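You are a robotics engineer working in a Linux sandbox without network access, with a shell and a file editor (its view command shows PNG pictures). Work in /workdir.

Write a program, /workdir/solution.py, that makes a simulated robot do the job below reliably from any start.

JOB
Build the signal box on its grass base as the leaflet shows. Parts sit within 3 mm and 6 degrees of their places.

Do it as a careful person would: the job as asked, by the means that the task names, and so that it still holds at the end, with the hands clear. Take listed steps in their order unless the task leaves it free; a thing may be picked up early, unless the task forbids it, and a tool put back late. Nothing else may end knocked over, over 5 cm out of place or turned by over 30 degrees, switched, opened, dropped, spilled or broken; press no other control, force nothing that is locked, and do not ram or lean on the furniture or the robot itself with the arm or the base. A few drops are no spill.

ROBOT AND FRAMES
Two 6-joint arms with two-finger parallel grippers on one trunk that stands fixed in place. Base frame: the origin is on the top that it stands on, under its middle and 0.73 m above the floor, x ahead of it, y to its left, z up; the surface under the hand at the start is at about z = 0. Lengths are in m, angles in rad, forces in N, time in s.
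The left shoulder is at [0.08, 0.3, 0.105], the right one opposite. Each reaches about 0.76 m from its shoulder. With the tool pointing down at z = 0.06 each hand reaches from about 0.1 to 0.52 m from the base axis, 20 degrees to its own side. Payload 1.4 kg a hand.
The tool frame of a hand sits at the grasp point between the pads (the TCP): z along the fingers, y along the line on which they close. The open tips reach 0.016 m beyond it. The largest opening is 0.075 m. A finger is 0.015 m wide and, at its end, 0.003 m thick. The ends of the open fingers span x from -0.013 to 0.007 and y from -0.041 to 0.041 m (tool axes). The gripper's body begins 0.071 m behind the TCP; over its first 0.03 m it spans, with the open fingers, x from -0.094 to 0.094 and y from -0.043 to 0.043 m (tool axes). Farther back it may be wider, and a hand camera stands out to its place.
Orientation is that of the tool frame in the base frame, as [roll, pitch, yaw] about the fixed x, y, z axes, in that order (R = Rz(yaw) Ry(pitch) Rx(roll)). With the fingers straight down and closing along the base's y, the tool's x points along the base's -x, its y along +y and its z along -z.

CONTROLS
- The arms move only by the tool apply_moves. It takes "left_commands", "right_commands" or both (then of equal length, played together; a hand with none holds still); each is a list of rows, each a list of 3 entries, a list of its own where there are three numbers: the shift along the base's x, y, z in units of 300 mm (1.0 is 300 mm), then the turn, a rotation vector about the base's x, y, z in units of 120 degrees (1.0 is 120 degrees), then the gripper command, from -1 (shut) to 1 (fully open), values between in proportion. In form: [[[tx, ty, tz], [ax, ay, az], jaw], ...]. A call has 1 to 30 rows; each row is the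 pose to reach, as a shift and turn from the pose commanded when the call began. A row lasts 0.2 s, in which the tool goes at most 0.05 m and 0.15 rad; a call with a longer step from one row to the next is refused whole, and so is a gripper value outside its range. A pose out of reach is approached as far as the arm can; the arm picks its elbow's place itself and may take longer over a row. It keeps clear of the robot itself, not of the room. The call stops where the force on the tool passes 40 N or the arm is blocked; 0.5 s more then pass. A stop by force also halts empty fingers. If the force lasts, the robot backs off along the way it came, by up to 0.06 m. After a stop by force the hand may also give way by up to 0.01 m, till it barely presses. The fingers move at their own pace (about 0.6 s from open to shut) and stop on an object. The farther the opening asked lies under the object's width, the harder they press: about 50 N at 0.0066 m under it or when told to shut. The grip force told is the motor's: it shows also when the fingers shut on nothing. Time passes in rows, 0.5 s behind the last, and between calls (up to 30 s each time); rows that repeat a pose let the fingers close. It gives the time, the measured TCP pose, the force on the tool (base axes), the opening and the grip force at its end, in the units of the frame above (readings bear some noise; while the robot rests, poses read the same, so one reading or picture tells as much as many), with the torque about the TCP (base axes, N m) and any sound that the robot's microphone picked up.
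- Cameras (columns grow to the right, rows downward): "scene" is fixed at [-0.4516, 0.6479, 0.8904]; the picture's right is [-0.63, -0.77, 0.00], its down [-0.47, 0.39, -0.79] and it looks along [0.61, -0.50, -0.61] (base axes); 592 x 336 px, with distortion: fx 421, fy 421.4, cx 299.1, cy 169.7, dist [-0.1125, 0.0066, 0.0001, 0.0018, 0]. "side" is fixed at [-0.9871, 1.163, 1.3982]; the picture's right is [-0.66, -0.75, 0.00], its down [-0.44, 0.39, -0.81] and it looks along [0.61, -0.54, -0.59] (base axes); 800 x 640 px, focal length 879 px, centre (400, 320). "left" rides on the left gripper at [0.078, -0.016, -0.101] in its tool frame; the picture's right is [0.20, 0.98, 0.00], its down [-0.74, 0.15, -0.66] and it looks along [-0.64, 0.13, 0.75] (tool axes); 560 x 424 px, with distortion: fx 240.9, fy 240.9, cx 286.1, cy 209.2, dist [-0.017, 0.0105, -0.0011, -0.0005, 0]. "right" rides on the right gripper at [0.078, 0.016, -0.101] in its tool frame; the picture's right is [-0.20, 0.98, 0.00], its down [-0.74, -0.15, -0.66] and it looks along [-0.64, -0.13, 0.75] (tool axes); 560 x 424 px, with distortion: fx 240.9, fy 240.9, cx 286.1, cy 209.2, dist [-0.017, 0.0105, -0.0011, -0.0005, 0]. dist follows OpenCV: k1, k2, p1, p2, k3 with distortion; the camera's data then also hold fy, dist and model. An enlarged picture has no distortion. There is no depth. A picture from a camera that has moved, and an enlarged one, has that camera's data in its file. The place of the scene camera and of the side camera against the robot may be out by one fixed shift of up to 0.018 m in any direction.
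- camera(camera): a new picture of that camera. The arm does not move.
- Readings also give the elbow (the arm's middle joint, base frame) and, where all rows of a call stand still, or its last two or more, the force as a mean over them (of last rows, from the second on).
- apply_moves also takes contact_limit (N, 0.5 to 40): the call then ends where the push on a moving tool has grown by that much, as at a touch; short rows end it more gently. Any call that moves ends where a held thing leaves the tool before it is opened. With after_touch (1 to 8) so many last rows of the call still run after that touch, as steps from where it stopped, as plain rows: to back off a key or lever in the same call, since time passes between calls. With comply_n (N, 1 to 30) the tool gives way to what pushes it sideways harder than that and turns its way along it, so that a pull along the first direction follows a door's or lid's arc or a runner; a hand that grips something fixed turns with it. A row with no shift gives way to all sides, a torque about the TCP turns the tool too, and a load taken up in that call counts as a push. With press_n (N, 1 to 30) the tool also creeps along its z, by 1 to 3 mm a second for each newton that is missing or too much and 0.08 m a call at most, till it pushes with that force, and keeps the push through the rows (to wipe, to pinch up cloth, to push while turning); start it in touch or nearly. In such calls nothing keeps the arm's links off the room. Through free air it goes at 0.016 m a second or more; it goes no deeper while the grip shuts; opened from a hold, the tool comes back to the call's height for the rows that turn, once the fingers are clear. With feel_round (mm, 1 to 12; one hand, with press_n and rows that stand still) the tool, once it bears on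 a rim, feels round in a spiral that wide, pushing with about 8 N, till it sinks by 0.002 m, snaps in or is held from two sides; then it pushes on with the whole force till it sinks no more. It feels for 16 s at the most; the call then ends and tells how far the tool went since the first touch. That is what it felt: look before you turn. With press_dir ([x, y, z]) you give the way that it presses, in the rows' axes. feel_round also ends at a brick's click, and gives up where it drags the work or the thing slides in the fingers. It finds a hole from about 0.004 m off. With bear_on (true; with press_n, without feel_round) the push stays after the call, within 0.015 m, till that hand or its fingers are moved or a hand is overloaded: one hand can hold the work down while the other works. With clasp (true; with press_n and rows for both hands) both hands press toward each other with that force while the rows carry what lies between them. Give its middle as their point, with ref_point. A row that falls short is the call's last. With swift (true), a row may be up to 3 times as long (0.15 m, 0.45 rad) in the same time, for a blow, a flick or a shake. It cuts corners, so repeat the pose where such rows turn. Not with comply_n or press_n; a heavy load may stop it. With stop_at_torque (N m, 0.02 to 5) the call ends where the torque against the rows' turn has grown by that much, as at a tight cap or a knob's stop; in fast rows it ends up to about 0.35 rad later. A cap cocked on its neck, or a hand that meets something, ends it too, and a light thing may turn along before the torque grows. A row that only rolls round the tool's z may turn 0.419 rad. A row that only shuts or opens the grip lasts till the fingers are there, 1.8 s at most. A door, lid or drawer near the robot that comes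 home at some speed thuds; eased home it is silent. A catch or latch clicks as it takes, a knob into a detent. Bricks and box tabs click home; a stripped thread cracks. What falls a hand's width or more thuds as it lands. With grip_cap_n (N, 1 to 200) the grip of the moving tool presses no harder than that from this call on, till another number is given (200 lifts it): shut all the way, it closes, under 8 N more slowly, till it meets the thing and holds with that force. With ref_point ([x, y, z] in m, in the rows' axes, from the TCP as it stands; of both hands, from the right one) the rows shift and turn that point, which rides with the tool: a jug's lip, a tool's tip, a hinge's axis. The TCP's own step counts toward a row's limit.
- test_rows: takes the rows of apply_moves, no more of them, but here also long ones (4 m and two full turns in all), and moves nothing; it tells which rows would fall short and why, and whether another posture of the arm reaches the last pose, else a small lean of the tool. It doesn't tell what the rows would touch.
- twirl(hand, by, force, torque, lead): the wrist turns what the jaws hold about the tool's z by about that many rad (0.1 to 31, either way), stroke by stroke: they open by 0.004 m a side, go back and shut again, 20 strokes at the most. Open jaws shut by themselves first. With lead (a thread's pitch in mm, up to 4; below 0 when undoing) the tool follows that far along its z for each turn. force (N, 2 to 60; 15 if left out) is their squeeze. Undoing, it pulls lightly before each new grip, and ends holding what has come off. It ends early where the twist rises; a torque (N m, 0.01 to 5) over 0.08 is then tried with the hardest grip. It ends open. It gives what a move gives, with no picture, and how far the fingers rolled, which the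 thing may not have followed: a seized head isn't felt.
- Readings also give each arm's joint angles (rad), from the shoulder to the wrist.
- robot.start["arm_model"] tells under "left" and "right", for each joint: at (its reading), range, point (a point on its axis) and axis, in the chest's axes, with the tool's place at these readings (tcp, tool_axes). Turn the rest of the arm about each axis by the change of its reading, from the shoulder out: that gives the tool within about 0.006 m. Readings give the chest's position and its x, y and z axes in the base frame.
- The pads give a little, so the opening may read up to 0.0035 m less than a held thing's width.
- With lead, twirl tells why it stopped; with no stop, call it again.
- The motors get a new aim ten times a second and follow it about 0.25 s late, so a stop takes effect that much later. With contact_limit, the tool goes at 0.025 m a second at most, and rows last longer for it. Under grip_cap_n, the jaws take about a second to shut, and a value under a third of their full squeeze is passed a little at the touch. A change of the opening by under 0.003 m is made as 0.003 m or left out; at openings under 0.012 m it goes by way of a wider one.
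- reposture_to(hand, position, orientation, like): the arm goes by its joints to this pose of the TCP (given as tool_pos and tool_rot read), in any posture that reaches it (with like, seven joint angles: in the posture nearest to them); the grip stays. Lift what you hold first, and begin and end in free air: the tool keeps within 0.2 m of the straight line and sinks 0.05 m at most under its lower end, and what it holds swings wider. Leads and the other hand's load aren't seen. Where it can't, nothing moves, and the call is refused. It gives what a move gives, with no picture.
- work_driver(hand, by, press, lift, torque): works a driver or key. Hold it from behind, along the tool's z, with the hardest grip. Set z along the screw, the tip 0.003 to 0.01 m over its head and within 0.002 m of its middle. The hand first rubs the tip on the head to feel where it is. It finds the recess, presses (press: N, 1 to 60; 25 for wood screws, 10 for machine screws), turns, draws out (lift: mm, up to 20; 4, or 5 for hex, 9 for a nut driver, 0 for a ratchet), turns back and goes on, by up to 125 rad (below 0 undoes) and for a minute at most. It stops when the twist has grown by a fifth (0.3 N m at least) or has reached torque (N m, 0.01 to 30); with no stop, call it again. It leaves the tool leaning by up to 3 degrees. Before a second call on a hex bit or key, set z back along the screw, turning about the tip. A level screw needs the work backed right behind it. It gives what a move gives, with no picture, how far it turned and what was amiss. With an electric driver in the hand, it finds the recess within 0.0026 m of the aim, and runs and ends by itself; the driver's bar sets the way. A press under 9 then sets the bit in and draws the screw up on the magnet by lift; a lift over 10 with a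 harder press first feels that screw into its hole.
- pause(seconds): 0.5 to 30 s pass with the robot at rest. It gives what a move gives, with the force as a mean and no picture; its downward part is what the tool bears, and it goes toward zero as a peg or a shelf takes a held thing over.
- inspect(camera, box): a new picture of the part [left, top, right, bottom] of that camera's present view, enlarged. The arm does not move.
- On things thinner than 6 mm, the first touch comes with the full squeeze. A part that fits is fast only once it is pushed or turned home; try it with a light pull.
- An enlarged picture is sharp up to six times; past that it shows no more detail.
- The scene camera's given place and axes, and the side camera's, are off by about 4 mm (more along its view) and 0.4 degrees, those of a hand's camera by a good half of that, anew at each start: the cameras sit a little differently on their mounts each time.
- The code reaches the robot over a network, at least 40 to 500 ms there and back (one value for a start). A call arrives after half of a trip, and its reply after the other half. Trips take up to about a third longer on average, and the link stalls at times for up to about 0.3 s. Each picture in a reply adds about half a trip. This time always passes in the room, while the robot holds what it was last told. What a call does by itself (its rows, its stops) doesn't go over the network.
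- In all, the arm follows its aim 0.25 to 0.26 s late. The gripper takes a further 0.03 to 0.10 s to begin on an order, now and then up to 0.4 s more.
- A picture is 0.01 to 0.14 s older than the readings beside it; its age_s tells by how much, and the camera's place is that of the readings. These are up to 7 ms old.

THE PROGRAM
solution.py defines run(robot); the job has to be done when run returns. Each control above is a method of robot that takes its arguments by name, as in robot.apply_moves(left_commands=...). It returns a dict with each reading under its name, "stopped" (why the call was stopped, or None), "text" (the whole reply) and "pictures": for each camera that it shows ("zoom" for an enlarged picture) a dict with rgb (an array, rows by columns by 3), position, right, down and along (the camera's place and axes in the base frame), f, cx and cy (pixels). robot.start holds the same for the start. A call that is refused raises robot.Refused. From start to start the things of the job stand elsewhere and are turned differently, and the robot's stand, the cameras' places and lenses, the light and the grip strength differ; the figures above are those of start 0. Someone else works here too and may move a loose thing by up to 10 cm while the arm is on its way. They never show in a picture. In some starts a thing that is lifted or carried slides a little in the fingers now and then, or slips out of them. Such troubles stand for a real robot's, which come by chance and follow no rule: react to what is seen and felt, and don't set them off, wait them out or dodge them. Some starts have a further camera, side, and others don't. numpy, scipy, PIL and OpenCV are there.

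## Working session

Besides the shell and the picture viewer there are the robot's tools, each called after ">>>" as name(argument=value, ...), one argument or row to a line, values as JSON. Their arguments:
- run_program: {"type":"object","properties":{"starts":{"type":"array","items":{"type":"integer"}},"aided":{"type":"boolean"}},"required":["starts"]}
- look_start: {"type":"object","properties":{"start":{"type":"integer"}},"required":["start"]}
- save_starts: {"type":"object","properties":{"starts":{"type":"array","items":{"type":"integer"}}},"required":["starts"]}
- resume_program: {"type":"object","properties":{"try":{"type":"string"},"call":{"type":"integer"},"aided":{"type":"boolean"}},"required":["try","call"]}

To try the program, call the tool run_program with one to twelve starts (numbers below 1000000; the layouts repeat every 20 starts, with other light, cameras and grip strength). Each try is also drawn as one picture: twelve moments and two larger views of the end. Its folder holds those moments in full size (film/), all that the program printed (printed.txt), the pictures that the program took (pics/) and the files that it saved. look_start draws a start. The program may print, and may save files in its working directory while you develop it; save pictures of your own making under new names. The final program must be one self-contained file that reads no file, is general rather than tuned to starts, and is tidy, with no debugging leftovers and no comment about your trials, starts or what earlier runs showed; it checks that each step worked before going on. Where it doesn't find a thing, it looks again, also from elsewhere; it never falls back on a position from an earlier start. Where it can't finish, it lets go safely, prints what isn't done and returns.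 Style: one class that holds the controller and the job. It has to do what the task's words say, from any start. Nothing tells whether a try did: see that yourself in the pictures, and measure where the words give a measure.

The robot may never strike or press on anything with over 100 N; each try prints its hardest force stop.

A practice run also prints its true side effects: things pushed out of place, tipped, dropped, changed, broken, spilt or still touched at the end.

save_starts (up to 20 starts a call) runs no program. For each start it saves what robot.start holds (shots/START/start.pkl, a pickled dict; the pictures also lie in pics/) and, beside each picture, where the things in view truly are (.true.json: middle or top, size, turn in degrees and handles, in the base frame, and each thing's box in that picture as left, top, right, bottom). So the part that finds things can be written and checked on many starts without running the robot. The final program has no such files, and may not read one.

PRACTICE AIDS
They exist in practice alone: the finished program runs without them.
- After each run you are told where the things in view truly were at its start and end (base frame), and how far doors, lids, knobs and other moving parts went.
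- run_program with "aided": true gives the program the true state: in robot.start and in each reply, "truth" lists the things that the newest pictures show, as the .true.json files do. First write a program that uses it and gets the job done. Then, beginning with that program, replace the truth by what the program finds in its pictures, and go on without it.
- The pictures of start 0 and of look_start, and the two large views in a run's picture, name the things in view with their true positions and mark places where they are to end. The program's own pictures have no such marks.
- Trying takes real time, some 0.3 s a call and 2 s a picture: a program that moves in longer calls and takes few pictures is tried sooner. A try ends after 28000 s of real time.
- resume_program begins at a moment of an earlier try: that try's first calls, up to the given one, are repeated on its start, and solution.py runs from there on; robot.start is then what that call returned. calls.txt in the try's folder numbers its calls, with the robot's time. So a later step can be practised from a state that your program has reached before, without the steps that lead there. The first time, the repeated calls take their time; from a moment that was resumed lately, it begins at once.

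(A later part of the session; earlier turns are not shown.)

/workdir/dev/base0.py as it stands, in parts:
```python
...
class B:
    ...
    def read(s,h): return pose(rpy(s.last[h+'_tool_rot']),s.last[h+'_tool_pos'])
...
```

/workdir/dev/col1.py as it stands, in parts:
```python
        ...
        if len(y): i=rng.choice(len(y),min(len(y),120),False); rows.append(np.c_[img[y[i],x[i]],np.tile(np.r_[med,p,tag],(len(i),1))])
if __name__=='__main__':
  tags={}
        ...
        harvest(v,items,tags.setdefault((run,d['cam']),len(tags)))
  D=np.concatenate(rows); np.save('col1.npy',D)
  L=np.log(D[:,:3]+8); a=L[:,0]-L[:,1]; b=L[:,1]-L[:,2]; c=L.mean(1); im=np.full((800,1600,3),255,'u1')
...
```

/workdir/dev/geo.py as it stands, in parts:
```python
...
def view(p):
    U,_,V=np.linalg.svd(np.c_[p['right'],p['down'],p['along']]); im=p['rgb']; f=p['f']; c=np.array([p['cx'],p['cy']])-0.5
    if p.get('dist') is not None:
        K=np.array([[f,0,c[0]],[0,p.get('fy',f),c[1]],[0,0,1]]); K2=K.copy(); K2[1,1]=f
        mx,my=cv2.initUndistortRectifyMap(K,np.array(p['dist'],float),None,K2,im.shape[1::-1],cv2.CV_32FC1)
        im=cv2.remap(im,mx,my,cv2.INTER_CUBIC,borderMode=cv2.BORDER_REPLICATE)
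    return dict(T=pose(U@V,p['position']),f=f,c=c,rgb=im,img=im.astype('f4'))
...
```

View /workdir/pics/a.png

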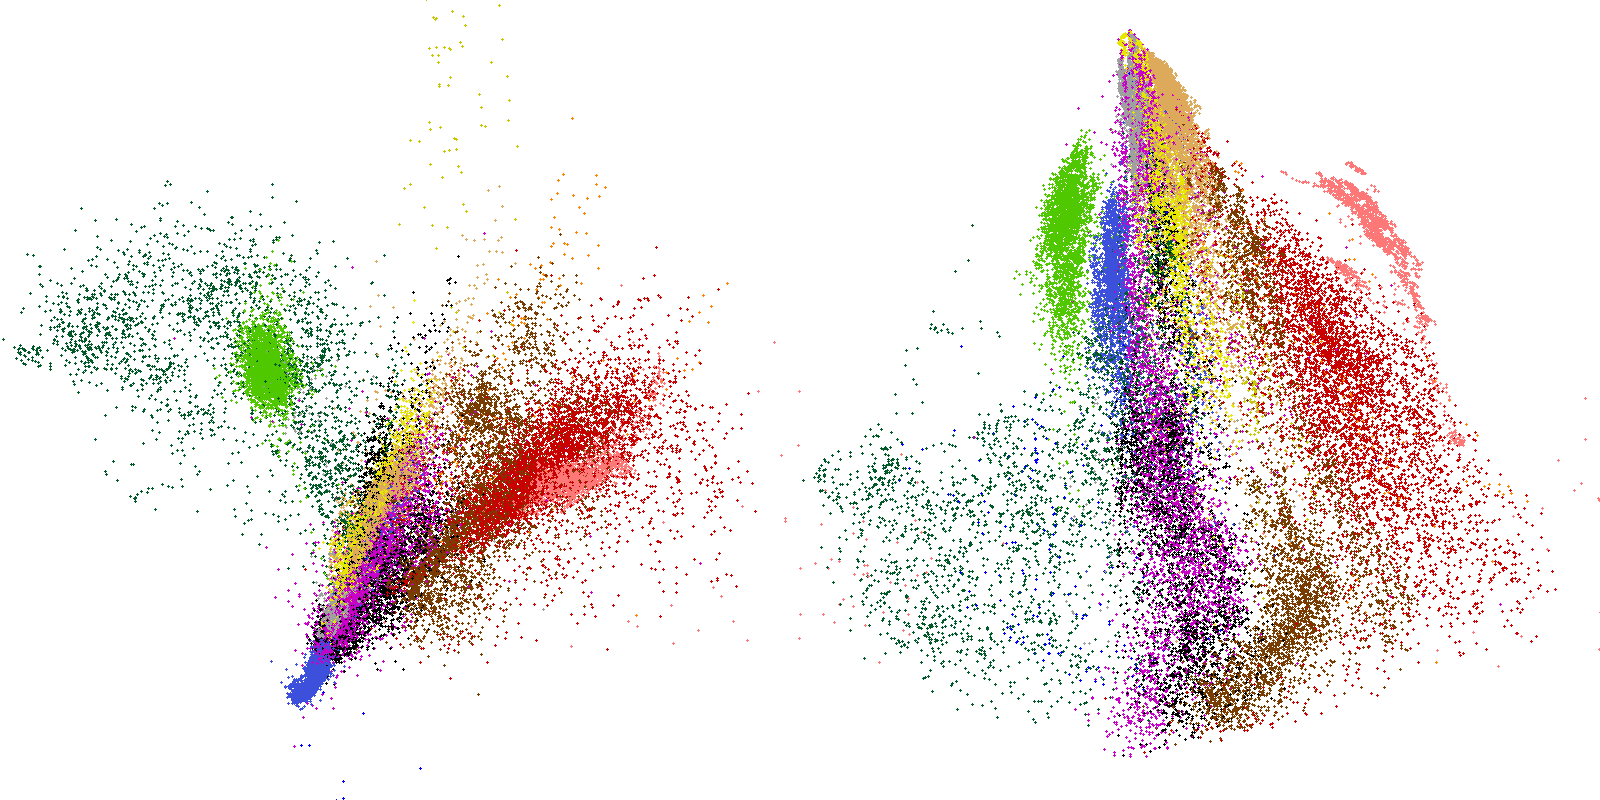

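```bash
mkdir -p /workdir/src; cd /workdir/src; cat > a_math.py <<'E'
from types import SimpleNamespace

import cv2
import numpy as np
from scipy.spatial import ConvexHull
from scipy.spatial.transform import Rotation

MM, DEG = 0.001, np.pi / 180
HANDS = ("left", "right")
DOWN = np.diag([-1.0, 1.0, -1.0, 1.0])


# ---------------------------------------------------------------- poses

def pose(shift=(0, 0, 0), turn=(0, 0, 0)):
    """Homogeneous transforms from shifts and rotation vectors; both may be batches."""
    shift, turn = np.broadcast_arrays(np.asarray(shift, float), np.asarray(turn, float))
    T = np.zeros(shift.shape[:-1] + (4, 4))
    T[..., :3, :3] = Rotation.from_rotvec(turn.reshape(-1, 3).copy()).as_matrix().reshape(T.shape[:-2] + (3, 3))
    T[..., :3, 3], T[..., 3, 3] = shift, 1
    return T


def at(x=0, y=0, z=0, yaw=0):
    """A level pose from millimetres and degrees."""
    return pose(np.array([x, y, z]) * MM, (0, 0, yaw * DEG))


def nudge(twist):
    return pose(twist[..., :3], twist[..., 3:])


def twist_of(T):
    return np.r_[T[:3, 3], Rotation.from_matrix(T[:3, :3]).as_rotvec()]


def inv(T):
    return np.linalg.inv(T)


def carry(T, points):
    return points @ np.swapaxes(T[..., :3, :3], -1, -2) + T[..., None, :3, 3]


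def raised(T, height):
    return pose((0, 0, height)) @ T


def adjoint(T):
    A = np.zeros((6, 6))
    A[:3, :3] = A[3:, 3:] = T[:3, :3]
    A[:3, 3:] = np.cross(T[:3, 3], T[:3, :3], axisb=0, axisc=0)
    return A


def spread(mm, deg):
    """Covariance of a pose from its deviations along and about the three axes."""
    return np.diag(np.r_[np.ones(3) * mm * MM, np.ones(3) * deg * DEG] ** 2)


def about(T, covariance):
    """A covariance given in the frame T, seen from the frame that T is given in."""
    return adjoint(T) @ covariance @ adjoint(T).T


def frame(position, x, y, z):
    u, _, v = np.linalg.svd(np.c_[x, y, z])
    T = pose(position)
    T[:3, :3] = u @ v
    return T


def norm(vectors):
    return np.linalg.norm(vectors, axis=-1)

E
cat > b_geo.py <<'E'

# ---------------------------------------------------------------- shapes, as unions of convex pieces (mm)

def piece(points, paint, top=None, smooth=False):
    points = np.array(points, float) * MM
    hull = ConvexHull(points)
    first = (hull.equations[:, :3] @ hull.equations[:, :3].T > 1 - 1e-7).argmax(1)
    kept, face = np.unique(first, return_inverse=True)
    edges = [(*sorted(np.delete(corners, k)), face[i], face[j]) for i, corners in enumerate(hull.simplices)
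             for k, j in enumerate(hull.neighbors[i]) if j > i and face[i] != face[j]]
    planes = hull.equations[kept]
    paints = np.where(planes[:, 2] > 0.5, PAINT[top or paint], PAINT[paint])
    return SimpleNamespace(points=points, planes=planes, paints=paints, edges=sorted(edges), smooth=smooth,
                           facets=hull.simplices, face=face)


def box(xs, ys, zs, paint, top=None):
    return piece([(x, y, z) for x in xs for y in ys for z in zs], paint, top)


def lathe(profile, paint, sides=20):
    angles = np.arange(sides) * 2 * np.pi / sides
    return piece([(r * np.cos(a), r * np.sin(a), z) for r, z in profile for a in angles], paint, smooth=True)


def kerb(x, y, half_x, half_y, width, zs, paint):
    return [side for s in (1, -1) for side in (
        box((x - half_x - width, x + half_x + width), (y + s * half_y, y + s * (half_y + width)), zs, paint),
        box((x + s * half_x, x + s * (half_x + width)), (y - half_y, y + half_y), zs, paint))]


def ring(x, y, radii, zs, paint):
    angles = np.linspace(0, 2 * np.pi, 17)
    return [piece([(x + r * np.cos(a), y + r * np.sin(a), z) for r in radii for z in zs for a in angles[i:i + 2]], paint)
            for i in range(16)]


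def body(pieces):
    """Pieces joined for ray casting and distances."""
    most = max(len(p.planes) for p in pieces)
    planes = np.array([np.pad(p.planes, ((0, most - len(p.planes)), (0, 0)), "edge") for p in pieces])
    paints = np.array([np.pad(p.paints, (0, most - len(p.paints)), "edge") for p in pieces])
    bounds = np.array([(p.points.min(0), p.points.max(0)) for p in pieces])
    corners = np.array([[(x, y, z) for x in b[:, 0] for y in b[:, 1] for z in b[:, 2]] for b in bounds])
    low, high = bounds[:, 0].min(0), bounds[:, 1].max(0)
    box_corners = np.array([(x, y, z) for x in (low[0], high[0]) for y in (low[1], high[1]) for z in (low[2], high[2])])
    return SimpleNamespace(planes=planes, paints=paints, corners=corners, box=box_corners,
                           middle=(low + high) / 2, half=(high - low) / 2)


def distance(shape, points):
    """Distance of points from a shape, below zero inside it."""
    planes = shape.planes.astype("f4").transpose(1, 0, 2)
    heights = planes.reshape(-1, 4) @ np.c_[points, np.ones(len(points))].astype("f4").T
    return heights.reshape(planes.shape[:2] + (len(points),)).max(0).min(0)


def model(pieces):
    """A body with sample points on its open edges and faces."""
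    shape = body(pieces)
    step = np.clip(norm(shape.half) / 50, 1 * MM, 4 * MM)
    rng = np.random.default_rng(0)
    edges, facets = [], []
    for p in pieces:
        for a, b, f, g in p.edges:
            along, sides = p.points[b] - p.points[a], p.planes[[f, g], :3]
            count = round(norm(along) / step)
            edges += [(p.points[a] + along * (i + 0.5) / count, along / norm(along), sides,
                       p.smooth and sides[0] @ sides[1] > 0.8) for i in range(count)]
        facets += [(p.points[corners], p.planes[f, :3], p.paints[f]) for corners, f in zip(p.facets, p.face)]
    points, directions, sides, smooth = map(np.array, zip(*edges))
    bare = distance(shape, points + 0.05 * MM * sides.sum(1)) > 0.01 * MM
    shape.edge = SimpleNamespace(points=points[bare], directions=directions[bare], sides=sides[bare],
                                 smooth=smooth[bare], step=step, phase=np.cumsum(bare)[bare] * 0.618034 % 1)
    corners, normals, paints = map(np.array, zip(*facets))
    areas = norm(np.cross(corners[:, 1] - corners[:, 0], corners[:, 2] - corners[:, 0])) / 2
    picks = rng.choice(len(areas), 3000, p=areas / areas.sum())
    points = np.einsum("ij,ijk->ik", rng.dirichlet((1, 1, 1), len(picks)), corners[picks])
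    bare = distance(shape, points + 0.05 * MM * normals[picks]) > 0.01 * MM
    shape.skin = SimpleNamespace(points=points[bare], normals=normals[picks][bare], paints=paints[picks][bare],
                                 area=areas.sum() / len(picks))
    return shape


def cast(scene, rays):
    """What rays (x/z, y/z) meet in a scene of (shape, pose in the camera): depth, index, paint and normal."""
    depth, index = np.full(len(rays), np.inf), np.full(len(rays), -1)
    paint, normal = np.full(len(rays), PAINT["wood"]), np.zeros((len(rays), 3))
    directions = np.c_[rays, np.ones(len(rays))]
    for k, (shape, T) in enumerate(scene):
        corners = carry(T, shape.corners)
        if corners[..., 2].max() < 5 * MM:
            continue
        flat = corners[..., :2] / np.maximum(corners[..., 2:], 2 * MM)
        low, high = flat.min(1), flat.max(1)
        near = np.flatnonzero(((rays > low.min(0)) & (rays < high.max(0))).all(1))
        u, v = rays[near, :1], rays[near, 1:]
        ray, part = np.nonzero((u > low[:, 0]) & (u < high[:, 0]) & (v > low[:, 1]) & (v < high[:, 1]))
        if not len(ray):
            continue
        ray, normals = near[ray], shape.planes[..., :3] @ T[:3, :3].T
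        slope = np.einsum("ipk,ik->ip", normals[part], directions[ray]) + 1e-12
        reach = (normals @ T[:3, 3] - shape.planes[..., 3])[part] / slope
        entries = np.where(slope < 0, reach, 0)
        entry, face = entries.max(1), entries.argmax(1)
        hits = np.flatnonzero((entry > 3 * MM) & (entry < depth[ray]) & (entry < np.where(slope > 0, reach, np.inf).min(1)))
        hits = hits[np.argsort(-entry[hits])]
        ray, part, face = ray[hits], part[hits], face[hits]
        depth[ray], index[ray], paint[ray], normal[ray] = entry[hits], k, shape.paints[part, face], normals[part, face]
    return depth, index, paint, normal

E
cat > d_vis.py <<'E'

# ---------------------------------------------------------------- pictures

def paint_table():
    """For each cell of the colour grid, how strongly it speaks for each paint (clipped log odds)."""
    cells = np.stack(np.indices(GRID_SIZE), -1).reshape(-1, 3).astype("f4") * GRID_STEP + GRID_START
    density = np.zeros((len(cells), len(PAINT)), "f4")
    for paint, share, (red, green, light), (red_slope, green_slope, coupling), deviations in COLOURS:
        d_light = cells[:, 2] - light
        d_red = cells[:, 0] - red - red_slope * d_light
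        d_green = cells[:, 1] - green - green_slope * d_light - coupling * d_red
        square = ((np.c_[d_red, d_green, d_light] / deviations) ** 2).sum(1)
        density[:, PAINT[paint]] += share * (1 + square / 8) ** -5.5 / np.prod(deviations)
    usual = 0.3 * density[:, PAINT["wood"]] + 0.7 * density.mean(1) + 0.02
    return np.log(np.minimum(0.08 + density / usual[:, None], 5))


def prepare(picture):
    """A picture without distortion, with its pixels sorted into the colour grid."""
    rgb, f = picture["rgb"], picture["f"]
    centre = np.array([picture["cx"], picture["cy"]]) - 0.5
    if picture.get("dist") is not None:
        lens, ideal = (np.array([[f, 0, centre[0]], [0, fy, centre[1]], [0, 0, 1]]) for fy in (picture.get("fy", f), f))
        maps = cv2.initUndistortRectifyMap(lens, np.array(picture["dist"], float), None, ideal, rgb.shape[1::-1], cv2.CV_32FC1)
        rgb = cv2.remap(rgb, *maps, cv2.INTER_CUBIC, borderMode=cv2.BORDER_REPLICATE)
    image = cv2.GaussianBlur(rgb.astype("f4"), (0, 0), 0.6)
    r, g, b = np.log(image + 8).transpose(2, 0, 1)
    cell = np.rint((np.dstack([r - g, g - b, (r + g + b) / 3]) - GRID_START) / GRID_STEP).astype(int)
    return SimpleNamespace(image=image, f=f, centre=centre, size=np.array(rgb.shape[1::-1]),
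                           cells=np.ravel_multi_index(tuple(cell.transpose(2, 0, 1)), GRID_SIZE, "clip").astype("i4"),
                           told=frame(picture["position"], picture["right"], picture["down"], picture["along"]))


def pixels(view, points):
    return points[..., :2] / np.maximum(points[..., 2:], MM) * view.f + view.centre


def within(view, px, border=0):
    return (px[..., 0] > border) & (px[..., 1] > border) & (px[..., 0] < view.size[0] - 1 - border) & (px[..., 1] < view.size[1] - 1 - border)


def pixel_index(view, px):
    column, row = (np.clip(px[..., i] + 0.5, 0, view.size[i] - 1).astype("i4") for i in (0, 1))
    return row * view.size[0] + column


def odds(view, px, paints):
    return view.table.ravel()[view.cells.ravel()[pixel_index(view, px)] * len(PAINT) + paints]


def flow(view, T, points):
    """How the pixels of a thing's points move with its twist: one 2 x 6 matrix a point."""
    seen = carry(T, points)
    depth = np.maximum(seen[:, 2], 10 * MM)[:, None, None]
    shift = (T[:2, :3] - seen[:, :2, None] / depth * T[2, :3]) * view.f / depth
    return np.concatenate([shift, np.cross(points[:, None], shift)], 2)


def outline(view, scene, taps, most):
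    """Visible edge points of the scene's first thing, with the paints due at pixel offsets across each edge."""
    shape, T = scene[0]
    edge = shape.edge
    seen, turned = carry(T, edge.points), edge.directions @ T[:3, :3].T
    facing = np.einsum("ijk,ik->ij", edge.sides @ T[:3, :3].T, seen) < 0
    depth, px = np.maximum(seen[:, 2:], MM), pixels(view, seen)
    along = turned[:, :2] - seen[:, :2] / depth * turned[:, 2:]
    length = norm(along) * edge.step * view.f / depth[:, 0]
    shown = np.where(edge.smooth, facing[:, 0] != facing[:, 1], facing.any(1)) & (seen[:, 2] > 0.02) & within(view, px, 5)
    i = np.flatnonzero(shown & (norm(along) > 0.15) & (edge.phase < length / max(2.5, length[shown].sum() / most)))
    i = i[cast(scene, (px[i] - view.centre) / view.f)[0] > seen[i, 2] - 0.4 * MM]
    along = along[i] / norm(along[i])[:, None]
    across = np.c_[-along[:, 1], along[:, 0]]
    offsets = np.r_[-np.array(taps[::-1]), taps]
    spots = px[i, None] + across[:, None] * offsets[:, None]
    _, index, paint, normal = (a.reshape((len(i), len(offsets)) + a.shape[1:])
                               for a in cast(scene, (spots.reshape(-1, 2) - view.centre) / view.f))
    a, b = len(taps) - 1, len(taps)
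    contrast = paint[:, a] != paint[:, b]
    good = ((contrast | ((normal[:, a] * normal[:, b]).sum(1) < 0.8)) & ((index[:, a] == 0) | (index[:, b] == 0))
            & (paint != PAINT["robot"]).all(1))
    return SimpleNamespace(points=edge.points[i][good], px=px[i][good], along=along[good], across=across[good],
                           spots=spots[good], paints=paint[good], contrast=contrast[good])


def coarse_step(view, scene, offset, prior, reach, rng):
    """The twist that lays the thing's paints best on the picture, by a random search that narrows."""
    edge = outline(view, scene, [1.3, max(3, reach / 5), max(5, reach / 2)], 350)
    if len(edge.px) < 8:
        return np.zeros(6)
    J = flow(view, scene[0][1], edge.points)
    stiffness = inv(prior)
    scatter = np.linalg.cholesky(inv(stiffness + np.einsum("iak,ial->kl", J, J) / len(J) / (reach / 2) ** 2))
    taps = rng.permutation(edge.paints.size)[:420]
    spots, paints = edge.spots.reshape(-1, 2)[taps].astype("f4"), edge.paints.ravel()[taps].astype("i4")
    J = J[taps // 6].reshape(-1, 6).astype("f4")
    best = np.zeros((1, 6))
    for scale, count in ((1, 700), (0.4, 250), (0.2, 250), (0.1, 200)):
        twists = np.r_[best, best[rng.integers(len(best), size=count)] + scale * rng.normal(size=(count, 6)) @ scatter.T]
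        moved = spots + (twists.astype("f4") @ J.T).reshape(len(twists), -1, 2)
        score = 150 * odds(view, moved, paints).mean(1) - 0.5 * (((twists + offset) @ stiffness) * (twists + offset)).sum(1)
        best = twists[np.argsort(-score)[:8]]
    return best[0]


def fine_step(view, scene, offset, prior, reach):
    """One robust least-squares step onto the picture's edges, with its information and the share that fits."""
    edge = outline(view, scene, [1.3, 3], 1100)
    if len(edge.px) < 8:
        return None
    steps = np.arange(-reach - 1.5, reach + 1.6, 0.5)
    lines = edge.px[:, None] + edge.across[:, None] * steps[:, None]
    profile = sum(cv2.remap(view.image, (lines + edge.along[:, None] * s).astype("f4"), None, cv2.INTER_LINEAR,
                            borderMode=cv2.BORDER_REPLICATE) for s in (-1.5, 0, 1.5)) / 3
    slope, steps = norm(profile[:, 4:] - profile[:, :-4]), steps[3:-3]
    before, peak, after = slope[:, :-2], slope[:, 1:-1], slope[:, 2:]
    spots = edge.spots[:, None] + (edge.across[:, None] * steps[:, None])[:, :, None]
    due, swapped = (odds(view, spots, paints[:, None]).mean(2) for paints in (edge.paints, edge.paints[:, ::-1]))
    merit = (peak >= np.maximum(before, after)) * peak / (peak + 30) / (1 + np.exp(-2 * due)) / (1 + np.exp(2 * (swapped - due)))
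    pick = np.arange(len(merit)), (merit * np.exp(-(steps / reach) ** 2)).argmax(1)
    bend = np.minimum(before[pick] - 2 * peak[pick] + after[pick], -1e-6)
    miss = steps[pick[1]] + np.clip(0.25 * (before[pick] - after[pick]) / bend, -0.25, 0.25)
    J = np.einsum("ia,iak->ik", edge.across, flow(view, scene[0][1], edge.points))
    stiffness, twist = inv(prior), np.zeros(6)
    for width in np.geomspace(reach, max(1, reach / 3), 6):
        weight = merit[pick] / (1 + ((miss - J @ twist) / width) ** 2) ** 2
        information, pull = J.T @ (weight[:, None] * J), J.T @ (weight * miss)
        twist = np.linalg.solve(information + stiffness, pull - stiffness @ offset)
    fits = (np.abs(miss - J @ twist) < 1.3) & (merit[pick] > 0.15)
    return SimpleNamespace(twist=twist, information=information, pull=pull - information @ twist, edge=edge, fits=fits,
                           miss=miss - J @ twist, merit=merit[pick], count=int(edge.contrast.sum()),
                           quality=(fits & edge.contrast).sum() / (edge.contrast.sum() + 4))


def align(view, scene, prior, rng):
    """Fits the scene's first thing to the picture, starting at its pose there, which has the given covariance."""
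    shape, start = scene[0]
    J = flow(view, start, shape.box)
    reach = min(2.5 * np.sqrt(np.median(np.einsum("iak,kl,ial->i", J, prior, J))), 200)
    T, fit = start, None
    while reach > 4:
        T = T @ nudge(coarse_step(view, [(shape, T)] + scene[1:], twist_of(inv(start) @ T), prior, reach, rng))
        reach /= 2.5
    for reach in (4, 3, 2):
        fit = fine_step(view, [(shape, T)] + scene[1:], twist_of(inv(start) @ T), prior, reach)
        if fit is None:
            return None
        T = fit.pose = T @ nudge(fit.twist)
    return fit

E
cd ../dev; cat > gmm.py <<'E'
import numpy as np,sys
def fit(X,k,rng):
    o=np.argsort(X[:,2]); R=np.zeros((len(X),k))
    for j,i in enumerate(np.array_split(o,k)): R[i,j]=1
    U=np.ones_like(R); reg=np.diag([.025,.03,.12])**2
    for it in range(60):
        out=[];P=[];Q=[]
        for j in range(k):
            w=R[:,j]*U[:,j]; m=w@X/w.sum(); C=(X-m).T@((X-m)*w[:,None])/R[:,j].sum()+reg*.3
            q=(((X-m)@np.linalg.inv(C))*(X-m)).sum(1); Q.append(q); P.append(R[:,j].mean()*(1+q/8)**-5.5/np.sqrt(np.linalg.det(C))); out.append((R[:,j].mean(),m,C+reg*.7))
        P=np.array(P).T; R=P/(P.sum(1,keepdims=True)+.002); U=11/(8+np.array(Q).T)
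    return out
def write(data,K):
    rng=np.random.default_rng(0); s='''
# ---------------------------------------------------------------- paints

# A colour is (log red/green, log green/blue, mean log level). Each row is one cluster of a paint: its share,
# its middle, how the first two drift with the level and the second with the first, and the three deviations.
COLOURS = (
'''
    for n,k in K.items():
        L=np.log(data[n]+8); X=np.c_[L[:,0]-L[:,1],L[:,1]-L[:,2],L.mean(1)]; X=X[rng.permutation(len(X))[:8000]]; f=fit(X,k,rng); tot=sum(x[0] for x in f)
        for w,m,C in f:
            o=[2,0,1]; Lc=np.linalg.cholesky(C[np.ix_(o,o)]); d=np.diag(Lc); B=Lc/d
            s+='    ("%s", %.2f, (%.2f, %.2f, %.2f), (%.2f, %.2f, %.2f), (%.3f, %.3f, %.2f)),\n'%(n,w/tot,*m,B[1,0],B[2,0],B[2,1],d[1],d[2],d[0])
    s+=''')
PAINT = {name: i for i, name in enumerate(dict.fromkeys(row[0] for row in COLOURS))}
GRID_START, GRID_STEP, GRID_SIZE = np.float32([-1.2, -1.2, 2.1]), np.float32([0.03, 0.04, 0.09]), (98, 82, 40)

'''
    open('../src/b_col.py','w').write(s.replace('-0.00','0.00'))
K=dict(wood=2,board=2,grass=1,green=2,brick=3,red=2,stone=2,cream=2,slate=2,black=2,earth=1,desk=2,barrel=2,clay=1,yellow=1,blue=1,robot=1)
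if __name__=='__main__':
    from geo import PI
    D=np.load('col1.npy'); g=lambda n:D[D[:,6]==PI[n],:3]
    data={n:g(dict(board='wood',earth='brown',desk='brown',barrel='brown',robot='hand').get(n,n)) for n in K}
    r=np.random.default_rng(0)
    for n,c in dict(clay=(200,100,40),yellow=(190,145,10),blue=(25,45,125)).items(): data[n]=np.array(c)*r.uniform(.5,1.2,(300,1))*r.uniform(.85,1.15,(300,3))
    write(data,K)
E
python gmm.py; cat > shp.py <<'E'
G=dict(bz=16,cx=62,cy=38,px0=52.5,px1=62.4,py0=28.5,py1=38.4,pz=69.7,lip=4,lipw=3,lipz=68.5,kx=77.7,ky=-5.4,ka=12,kb=44,kw=3,kz=19.7,rx=-81,ry=-21,r0=10.5,r1=13.5,rz=20,
 fz0=4,fz1=7.5,fz2=11,fa=57.4,fb=33.4,dx=15.2,dy0=8.7,dy1=22.6,dx0=-15.6,lx=-10.3,ly=-16.5,la=29,lb=7.8,lw=3,lz=13.5,sx=37.8,sy=15,s0=8.4,s1=11.6,sz=13.7,
 oz0=4,oz1=6.8,oz2=28.5,ox=42.3,vx=17,vy=6.6,vz=39.3,qx=34,qa=8,qw=3,qz=33.4,
 st=5,sy1=17.6,sz1=62,sz0=21.5,sh=6.2,sl=18,
 ct=4,cb=14.8,cr=39.2,dy_0=12.7,dy_1=33, lh=11,lv=24,lvw=1.5,lp=8, stz=19.5,stz2=22,str=5.8,stp=2.5, chz=28,cp0=4.5,cp1=4.2, br=9.5,h0=4.8,h1=6.8,
 wx=27,ww=8,wz0=18,wz1=42,dw=11,dz=41,rw=7)
def build(n,g=G):
    g=SimpleNamespace(**g); pm=lambda a:(-a,a); S=(1,-1)
    if n=='base':
        s=[box(pm(102),pm(66),(0,g.bz),'earth','grass'),box(pm(g.cx),pm(g.cy),(g.bz-1,g.bz+.1),'stone')]
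        for a in S:
            for b in S:
                for xs,ys,z in(((g.px0,g.px1),(g.py0,g.py1),g.pz),((g.px0-g.lip,g.px0),(g.py0-g.lip,g.py0),g.lipz),((g.px1-g.lipw,g.px1),(g.py0-g.lip,g.py0),g.lipz),((g.px0-g.lip,g.px0),(g.py1-g.lipw,g.py1),g.lipz)):
                    s.append(box(a*np.array(xs),b*np.array(ys),(g.bz,z),'brick','red'))
        return s+kerb(g.kx,g.ky,g.ka,g.kb,g.kw,(g.bz,g.kz),'stone')+ring(g.rx,g.ry,(g.r0,g.r1),(g.bz,g.rz),'stone')
    if n=='floor':
        return [box(pm(51),pm(27),(0,g.fz0),'board'),box(pm(62),pm(38),(g.fz0,g.fz1),'board'),box(pm(g.fa),pm(g.fb),(g.fz1,g.fz2),'board'),box((g.dx0,g.dx),(g.dy0,g.dy1),(g.fz2,33),'desk')]+kerb(g.lx,g.ly,g.la,g.lb,g.lw,(g.fz2,g.lz),'slate')+ring(g.sx,g.sy,(g.s0,g.s1),(g.fz2,g.sz),'slate')
    if n=='roof':
        return [box(pm(57),pm(33),(0,g.oz0),'cream'),box(pm(68),pm(44),(g.oz0,g.oz1),'cream'),piece([(x,y,g.oz1) for x in pm(68) for y in pm(44)]+[(x,0,g.oz2) for x in pm(g.ox)],'slate'),box(pm(g.vx),pm(g.vy),(20,g.vz),'cream')]+kerb(g.qx,0,g.qa,g.qa,g.qw,(18,g.qz),'slate')
    if n=='stairs':
        s=[piece([(x,y,z) for x in(11-g.st,11) for y,z in((-43,0),(43,0),(43,78),(g.sy1,78),(-43,g.sz0))],'brick','stone')]
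        return s+[box((-11,11-g.st),(-43+(g.sl+43)*i/9,43 if i==9 else -43+(g.sl+43)*(i+1)/9),(0,g.sh+(g.sz1-g.sh)*i/9),'brick','stone') for i in range(10)]
    if n=='cabin':
        t=g.ct; s=kerb(0,0,62-t,38-t,t,(0,g.cb),'cream')+kerb(0,0,62-t,38-t,t,(g.cr,44),'cream')
        s+=[box((a*(62-t-.2),a*62.2),(b*(38-t-.2),b*38.2),(0,44.1),'green') for a in S for b in S]
        s+=[box((x-1,x+1),(b*(38-t+.5),b*37.5),(g.cb,g.cr),'green') for b in S for x in np.linspace(-60,60,7)[1:-1]]
        s+=[box((a*(62-t+.5),a*61.5),(y-1,y+1),(g.cb,g.cr),'green') for a in S for y in(-12,12)]
        return s+[box((62-t-.3,62.3),(g.dy_0,g.dy_1),(2,g.cr),'green')]
    if n in('window','long','door','short'):
        a=51.5 if n in('window','long') else 27.5; s=[box(pm(a),pm(2.5),(0,54),'brick','red')]
        if n=='window':
            for x in(-g.wx,0,g.wx): s+=[box((x-g.ww,x+g.ww),pm(2.6),(g.wz0,g.wz1),'cream'),box((x-g.ww+1.5,x+g.ww-1.5),pm(2.7),(g.wz0+1.5,g.wz1-1.5),'black')]
        if n=='door': s+=[box(pm(g.dw),pm(2.6),(0,g.dz),'cream'),box(pm(g.dw-1.5),pm(2.7),(0,g.dz-1.5),'green')]
        return s
    if n=='levers':
        return [box(pm(28),pm(7),(0,g.lh),'black')]+[box((g.lp*(i-3)-g.lvw,g.lp*(i-3)+g.lvw),pm(g.lvw),(g.lh,g.lv),c) for i,c in enumerate(['yellow','red','blue','cream','blue','red','yellow'])]
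    if n=='stove': return [lathe([(7.5,0),(7.5,g.stz),(g.str,g.stz2)],'black'),lathe([(g.stp,g.stz2),(g.stp,33)],'black',12)]
    if n=='chimney': return [box(pm(7),pm(7),(0,g.chz),'brick','red'),lathe([(g.cp0,g.chz),(g.cp1,38)],'clay',12)]
    if n=='butt': return [lathe([(g.br,0),(g.br,26)],'barrel')]+[lathe([(g.br+.1,a),(g.br+.1,b)],'black') for a,b in((g.h0,g.h1),(26-g.h1,26-g.h0))]
    if n in('wboard','rboard'): return [box(pm(125),pm(155),(0,8),'board'),box(pm(125),(155-g.rw,155),(8,26),'wood','board')]
FINGER=[(-9,16,2.5),(6.5,16,2.5),(8,-12,7),(-33,-12,5),(8,-35,14.5),(-56,-38,10),(8,-76,31),(-94,-60,16),(-94,-76,31)]
def handm(op,m=1):
    return body([piece([(x+m*np.sign(x+5),s*(op/2+y),z+m) for x,z,t in FINGER for y in(-m,t+m)],'robot') for s in(1,-1)]+[box((-94,9),(-op/2-33,op/2+33),(-115,-62),'robot'),box((-94,9),(-56,56),(-115,-66),'robot')])
E
cat > dv.py <<'E'
import pickle,sys,os,json,time,glob
for f in('a_math','b_col','b_geo','d_vis'): exec(compile(open(f'/workdir/src/{f}.py').read(),f,'exec'))
exec(open('/workdir/dev/shp.py').read())
np.set_printoptions(precision=2,suppress=True,linewidth=200)
NAMES={'signal box base':'base','brick staircase':'stairs','window wall':'window','long plain wall':'long','door wall':'door','short plain wall':'short','cabin floor':'floor','lever frame':'levers','iron stove':'stove','glazed cabin':'cabin','slate roof':'roof','brick chimney':'chimney','water butt':'butt','signal box roof board':'rboard','signal box wall board':'wboard'}
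def true_pose(t):
    T=pose(turn=(0,0,t['yaw']*DEG))@pose(turn=(0,t['tilt']*DEG,0)); T[:3,3]=np.array(t['centre'])-T[:3,2]*t['size'][2]/2; return T
def truth(ts): return {NAMES[t['name']]:true_pose(t) for t in ts if t['name'] in NAMES}
def load(run): return pickle.load(open(f'/workdir/runs/{run}/log.pkl','rb'))
def allviews(runs):
    for run in runs:
        last=None; tr={}
        for d in load(run)['log']:
            if 'time' in d: last=d
            tr=dict(tr); tr.update(truth(d.get('truth',[])))
            if 'pic' in d: yield run,d,last,tr
def toolof(r,h):
    T=pose(r[h+'_tool_pos']); T[:3,:3]=Rotation.from_euler('xyz',r[h+'_tool_rot']).as_matrix(); return T
TABLE=paint_table()
def prep(p): v=prepare(p); v.table=TABLE; return v
def draw(v,fit,size=(560,420),pad=14):
    px=fit.edge.px; lo=np.maximum(px.min(0)-pad,0); hi=np.minimum(px.max(0)+pad,v.size); sc=min(np.array(size)/(hi-lo))
    A=np.array([[sc,0,-lo[0]*sc],[0,sc,-lo[1]*sc]]); im=cv2.warpAffine(v.image,A,size,flags=cv2.INTER_CUBIC).clip(0,255).astype('u1')
    for p,ok in zip((px-lo)*sc,fit.fits): cv2.circle(im,tuple(np.rint(p).astype(int).tolist()),1,(0,255,255) if ok else (255,0,255),-1)
    return im
def sheet(ims,cols,name='a'):
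    ims=list(ims); ims+=[np.zeros_like(ims[0])]*(-len(ims)%cols)
    cv2.imwrite(f'/workdir/pics/{name}.png',np.vstack([np.hstack(ims[i:i+cols]) for i in range(0,len(ims),cols)])[...,::-1])
E
cat > pf3.py <<'E'
from dv import *
RUNS=['008_start100','008_start105','008_start106','008_start111','008_start113']
def gather():
    cf=pickle.load(open('cf1.pkl','rb'))+pickle.load(open('cf2.pkl','rb')); cf={(o['run'],o['n']):o for o in cf}
    for run,d,last,tr in allviews(RUNS+['005_start8','005_start7','005_start16','005_start3']):
        if d.get('name') in NAMES and NAMES[d['name']] in tr:
            n=NAMES[d['name']]; v=prep(d['pic'])
            if run in RUNS: o=cf[(run,d['n']-1)]; yield n,v,{k:inv(v.told@o['D'])@T for k,T in tr.items()},inv(v.told)@o['tool'],spread(3,1.5)
            else: yield n,v,{k:inv(v.told)@T for k,T in tr.items()},None,spread(14,.6)
if __name__=='__main__':
    M={n:model(build(n)) for n in NAMES.values()}; HM=handm(75); rng=np.random.default_rng(0); out=[]; t0=time.time()
    for n,v,tr,tool,pr in gather():
        if 'board' in n: continue
        for k in range(1 if tool is not None else 2):
            sc=[(M[n],tr[n])]+[(M[k],T) for k,T in tr.items() if k!=n]+([(HM,tool)] if tool is not None else [])
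            fit=align(v,sc,pr,rng)
            if fit is None: break
            D=fit.pose@inv(tr[n]); tr={k:D@T for k,T in tr.items()}; pr=spread(2,.6)
        if fit: out.append(dict(n=n,rgb=v.image.astype('f2'),v={k:x for k,x in v.__dict__.items() if k not in('image','table')},tr=tr,tool=tool,q=fit.quality))
    print(time.time()-t0,len(out)); pickle.dump(out,open('zfit.pkl','wb'))
    for n in M: print(n,np.array([o['q'] for o in out if o['n']==n]))
E
export OMP_NUM_THREADS=1; python pf3.py
```

```text
15.987825155258179 167
base [0.74 0.68 0.74 0.74 0.72 0.78 0.75 0.72 0.68 0.83 0.82 0.75 0.8  0.71 0.8  0.79 0.84 0.81 0.79 0.8  0.68 0.82 0.78 0.  ]
stairs [0.89 0.73 0.79 0.8  0.84 0.9  0.67 0.74 0.75 0.8  0.84 0.68 0.7  0.72]
window [0.68 0.64 0.62 0.62 0.82 0.58 0.8  0.74 0.62 0.54 0.59 0.46 0.96 0.7 ]
long [0.92 0.97 0.89 0.67]
door [0.77 0.75 0.76 0.73 0.75 0.81 0.71 0.76 0.61 0.76 0.78 0.65 0.62 0.75]
short [0.87 0.03 0.91 0.77]
floor [0.73 0.75 0.65 0.73 0.81 0.79 0.67 0.79 0.76 0.76 0.07 0.55 0.61]
levers [0.73 0.8  0.69 0.71 0.75 0.75 0.64 0.6  0.72 0.72 0.26 0.59]
stove [0.89 0.83 0.94 0.94 0.89 0.88 0.93 0.94 0.93 0.91 0.82 0.84 0.86 0.84]
cabin [0.64 0.67 0.74 0.67 0.67 0.66 0.64 0.69 0.67 0.75 0.75 0.59 0.79 0.44]
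roof [0.97 0.92 0.88 0.89 0.96 0.96 0.86 0.84 0.88 0.89 0.96 0.02 0.73 0.01]
chimney [0.73 0.74 0.13 0.19 0.12 0.13 0.09 0.16 0.7  0.78 0.34 0.86]
butt [0.71 0.7  0.74 0.61 0.08 0.07 0.84 0.84 0.84 0.73 0.53 0.64 0.86 0.63]
rboard []
wboard []
```

```bash
cd /workdir/dev; cat > pf4.py <<'E'
from dv import *
HM=handm(75)
def loadz():
    Z=pickle.load(open('zfit.pkl','rb'))
    for o in Z: o['v']=SimpleNamespace(**o['v'],image=o['rgb'].astype('f4'),table=TABLE)
    return Z
def scene(o,M): n=o['n']; return [(M[n],o['tr'][n])]+[(M[k],T) for k,T in o['tr'].items() if k!=n]+([(HM,o['tool'])] if o['tool'] is not None else [])
def shift(pcs,pcs2,X):
    best=np.full(len(X),np.inf); out=np.zeros_like(X)
    for p,p2 in zip(pcs,pcs2):
        for a,b,_,_ in p.edges:
            d=p.points[b]-p.points[a]; t=np.clip((X-p.points[a])@d/(d@d),0,1)[:,None]; e=norm(p.points[a]+t*d-X); m=e<best-1e-9
            out[m]=((p2.points[a]-p.points[a])*(1-t)+(p2.points[b]-p.points[b])*t)[m]; best[m]=e[m]
    return out
def pfit(n,Z,g,M):
    for R in(5,5,4,4,3,3,2,2):
        pcs=build(n,g); M[n]=model(pcs); dX={}; X=M[n].edge.points; key={x.tobytes():i for i,x in enumerate(X)}
        for k in g:
            g2=dict(g); g2[k]+=.001; p2=build(n,g2) if k in USE.setdefault(n,[k for k in g if any(np.abs(a.points-b.points).max()>1e-9 for a,b in zip(pcs,build(n,{**g,k:g[k]+.01})))]) else None
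            if p2: dX[k]=shift(pcs,p2,X)/.001
        keys=list(dX); A=np.eye(len(keys))*20; b=np.zeros(len(keys)); qs=[]
        for o in Z:
            sc=scene(o,M); f=fine_step(o['v'],sc,np.zeros(6),spread(3,2),R)
            J=np.einsum('ia,iak->ik',f.edge.across,flow(o['v'],sc[0][1],f.edge.points)); i=[key[x.tobytes()] for x in f.edge.points]
            o['tr'][n]=o['tr'][n]@nudge(f.twist); w=f.merit/(1+(f.miss/max(1,R/2.5))**2)**2; Jp=np.array([(dX[k][i]*J[:,:3]).sum(1) for k in keys]).T; qs.append(f.quality)
            Hxx=J.T@(w[:,None]*J)+inv(spread(3,2)); Hxp=J.T@(w[:,None]*Jp)
            A+=Jp.T@(w[:,None]*Jp)-Hxp.T@np.linalg.solve(Hxx,Hxp); b+=Jp.T@(w*f.miss)-Hxp.T@np.linalg.solve(Hxx,J.T@(w*f.miss))
        for k,x in zip(keys,np.linalg.solve(A,b)): g[k]+=1.3*x
    print(n,len(Z),'q %.2f'%np.mean(qs),' '.join('%s=%.1f,'%(k,g[k]) for k in keys),flush=True)
USE={}
if __name__=='__main__':
    Z=loadz(); M={n:model(build(n)) for n in NAMES.values()}
    if sys.argv[1]=='show':
        ims=[]
        for a in sys.argv[2:]:
            n,k=a.split(':'); o=[o for o in Z if o['n']==n][int(k)]; ims.append(draw(o['v'],fine_step(o['v'],scene(o,M),np.zeros(6),spread(1,1),2),(440,340),30))
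        sheet(ims,4)
    else:
        for n in sys.argv[1:]: pfit(n,[o for o in Z if o['n']==n and o['q']>.55],dict(G),M)
E
export OMP_NUM_THREADS=1; (python pf4.py base stairs stove chimney butt > p1.txt 2>&1 & python pf4.py floor roof cabin levers window door > p2.txt 2>&1; wait); cat p1.txt p2.txt; python pf4.py show chimney:2 chimney:5 butt:4 butt:6 window:0 window:4 door:0 door:5 cabin:0 cabin:2 cabin:5 stairs:1
```

```text
Still running in the background as job /tmp/bash_jobs.1000/5ad29057ab58 (pid 2155).
```

View /workdir/pics/a.png

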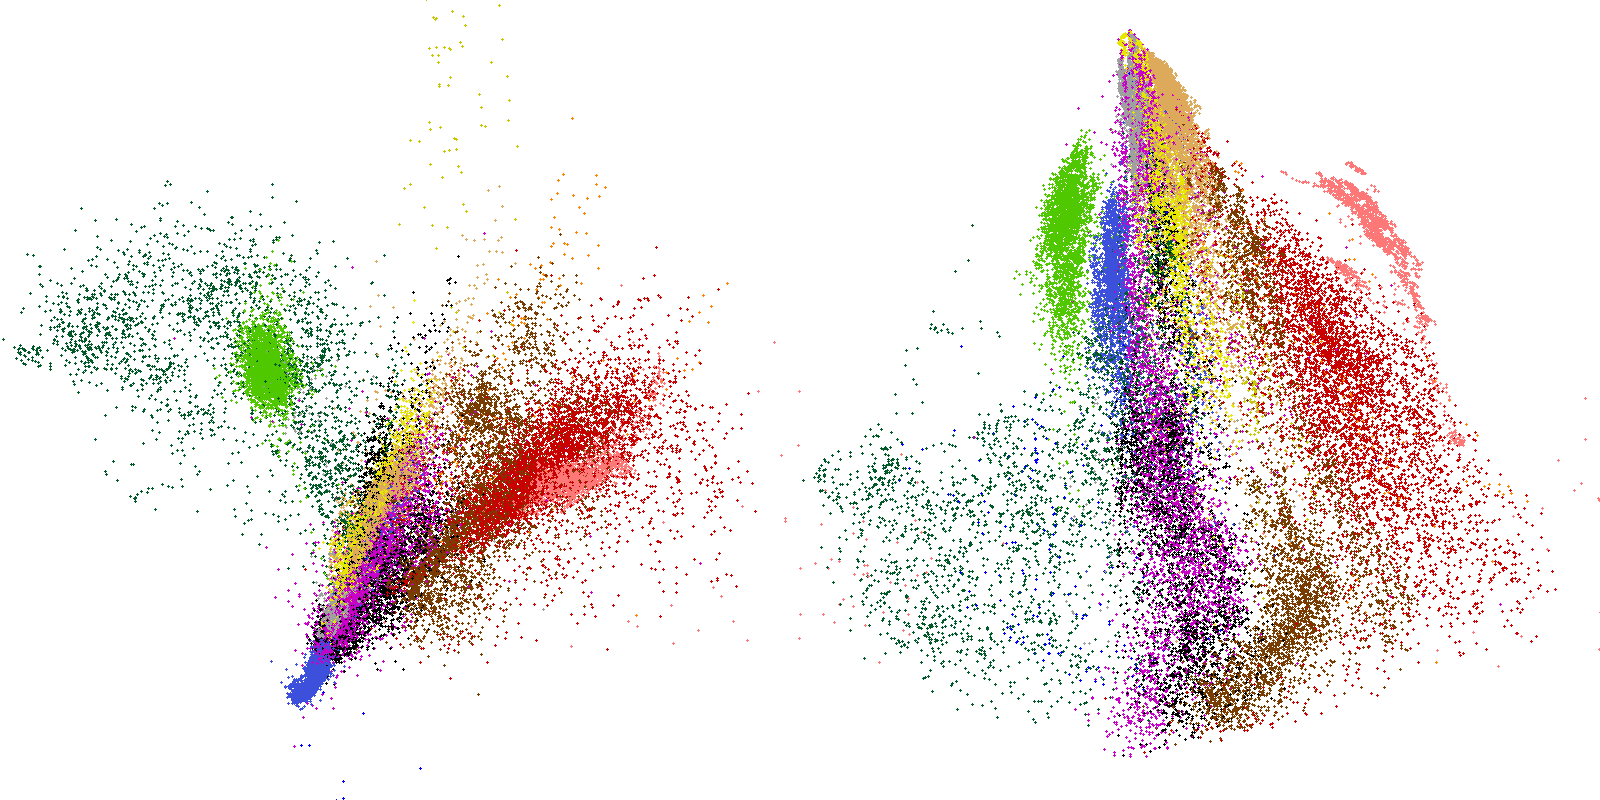

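```bash
cd /workdir/dev; cat p1.txt p2.txt; free -m; ps aux | grep pf4 | head; ls -la zfit.pkl
```

```text
base 23 q 0.90 bz=16.4, cx=62.5, cy=38.4, px0=52.5, px1=62.4, py0=28.4, py1=38.3, pz=70.3, lip=4.1, lipw=4.1, lipz=69.3, kx=79.7, ky=-8.8, ka=11.6, kb=43.6, kw=4.1, kz=19.8, rx=-82.6, ry=-22.2, r0=10.8, r1=13.7, rz=21.2,
stairs 14 q 0.92 st=5.1, sy1=15.0, sz1=61.9, sz0=21.1, sh=6.2, sl=14.6,
stove 14 q 0.92 stz=18.3, stz2=21.8, str=5.6, stp=2.4,
chimney 5 q 0.78 chz=28.6, cp0=4.4, cp1=3.7,
floor 12 q 0.89 fz0=5.6, fz1=5.9, fz2=10.4, fa=56.3, fb=33.7, dx=12.9, dy0=8.1, dy1=22.0, dx0=-17.1, lx=-8.1, ly=-16.7, la=28.3, lb=7.3, lw=3.3, lz=14.5, sx=36.8, sy=14.3, s0=8.6, s1=11.6, sz=15.0,
roof 12 q 0.94 oz0=4.3, oz1=7.5, oz2=30.0, ox=41.5, vx=18.1, vy=7.1, vz=38.0, qx=34.6, qa=8.5, qw=2.4, qz=32.1,
cabin 13 q 0.69 ct=4.0, cb=14.8, cr=39.1, dy_0=12.9, dy_1=32.9,
levers 11 q 0.70 lh=11.0, lv=23.8, lvw=1.5, lp=8.0,
               total        used        free      shared  buff/cache   available
Mem:            3984        2691        1339          13         154        1293
Swap:              0           0           0
agent     2183  0.0  0.0   4320  2684 ?        S    00:09   0:00 grep pf4
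-rw-r--r-- 1 agent agent 526141738 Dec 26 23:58 zfit.pkl
```

```bash
cd /workdir/dev; kill -- -$(cat /tmp/bash_jobs.1000/5ad29057ab58/pid); python - <<'E'
s=open('pf4.py').read()
a=s.index('def shift'); b=s.index('def pfit')
s=s[:a]+'''def assign(pcs,X):
    best=np.full(len(X),np.inf); A=np.zeros(len(X),int); B=A.copy(); Tt=np.zeros(len(X)); o=0
    for p in pcs:
        for a,b,_,_ in p.edges:
            d=p.points[b]-p.points[a]; t=np.clip((X-p.points[a])@d/(d@d),0,1); e=norm(p.points[a]+t[:,None]*d-X); m=e<best-1e-9
            A[m]=o+a; B[m]=o+b; Tt[m]=t[m]; best[m]=e[m]
        o+=len(p.points)
    return A,B,Tt[:,None]
def pts(n,g):
    global piece
    keep=piece; import dv; dv.piece=lambda p,*a,**k:np.array(p,float)*MM
    try: return np.concatenate(build(n,g))
    finally: dv.piece=keep
'''+s[b:]
a=s.index("        for k in g:\n            g2"); b=s.index("        keys=list(dX)")
s=s[:a]+'''        ia,ib,tt=assign(pcs,X); P0=pts(n,g)
        for k in g:
            d=(pts(n,{**g,k:g[k]+.01})-P0)/.01
            if np.abs(d).max()>1e-9: dX[k]=d[ia]*(1-tt)+d[ib]*tt
'''+s[b:]
s=s.replace("for R in(5,5,4,4,3,3,2,2)","for R in(6,6,5,5,4,4,4,3,3,3,2,2,2,2)")
s=s.replace("    for o in Z: o['v']=","    Z=[o for o in Z if any(o['n']==a.split(':')[0] for a in sys.argv)]\n    for o in Z: o['v']=")
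s=s.replace("for n in sys.argv[1:]: pfit(n,[o for o in Z if o['n']==n and o['q']>.55],dict(G),M)","for n in sys.argv[1:]: pfit(n,[o for o in Z if o['n']==n and o['q']>.5],dict(G),M)")
open('pf4.py','w').write(s)
E
cat > upd.py <<'E'
import re,sys
s=open('shp.py').read(); a,b=s.split('def build',1)
for f in sys.argv[1:]:
    for k,v in re.findall(r'(\w+)=(-?[\d.]+),',open(f).read()): a=re.sub(r'\b%s=-?[\d.]+'%k,'%s=%s'%(k,v),a)
open('shp.py','w').write(a+'def build'+b)
E
python upd.py p1.txt p2.txt; sed -i 's/fz0=5.6/fz0=3/; s/fz1=5.9/fz1=6.5/' shp.py; export OMP_NUM_THREADS=1; python pf3.py | head -1; time (timeout 280 python pf4.py base stairs stove chimney butt > p1.txt 2>&1 & timeout 280 python pf4.py floor roof cabin levers window door > p2.txt 2>&1; wait); cat p1.txt p2.txt; python upd.py p1.txt p2.txt; python pf4.py show chimney:2 chimney:5 butt:4 butt:6 window:0 window:4 door:0 door:5 cabin:0 cabin:2 cabin:5 floor:1
```

```text
16.19887948036194 169
base 23 q 0.91 bz=16.4, cx=62.5, cy=38.4, px0=52.5, px1=62.4, py0=28.4, py1=38.3, pz=70.3, lip=4.1, lipw=4.1, lipz=69.3, kx=79.7, ky=-9.1, ka=11.6, kb=43.9, kw=4.1, kz=19.8, rx=-82.6, ry=-22.2, r0=10.8, r1=13.7, rz=21.2,
stairs 14 q 0.93 st=5.1, sy1=15.0, sz1=62.0, sz0=21.1, sh=6.2, sl=14.6,
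stove 14 q 0.92 stz=18.2, stz2=21.6, str=5.6, stp=2.4,
chimney 5 q 0.78 chz=28.7, cp0=4.4, cp1=3.7,
butt 12 q 0.74 br=9.9, h0=4.9, h1=6.9,
floor 12 q 0.95 fz0=6.4, fz1=6.8, fz2=10.8, fa=56.0, fb=34.2, dx=11.2, dy0=7.9, dy1=22.0, dx0=-19.0, lx=-8.0, ly=-17.6, la=28.6, lb=7.4, lw=3.3, lz=15.6, sx=36.5, sy=13.9, s0=8.7, s1=11.7, sz=16.3,
roof 12 q 0.95 oz0=4.0, oz1=7.1, oz2=31.6, ox=39.3, vx=18.1, vy=7.2, vz=37.6, qx=35.0, qa=8.8, qw=2.0, qz=31.6,
cabin 13 q 0.69 ct=4.0, cb=14.8, cr=39.1, dy_0=12.8, dy_1=32.9,
levers 12 q 0.72 lh=11.0, lv=23.7, lvw=1.5, lp=8.0,
window 13 q 0.87 wx=28.0, ww=8.5, wz0=16.3, wz1=41.4,
door 14 q 0.83 dw=10.6, dz=41.3,
real	0m18.048s
user	0m31.524s
sys	0m0.703s
```

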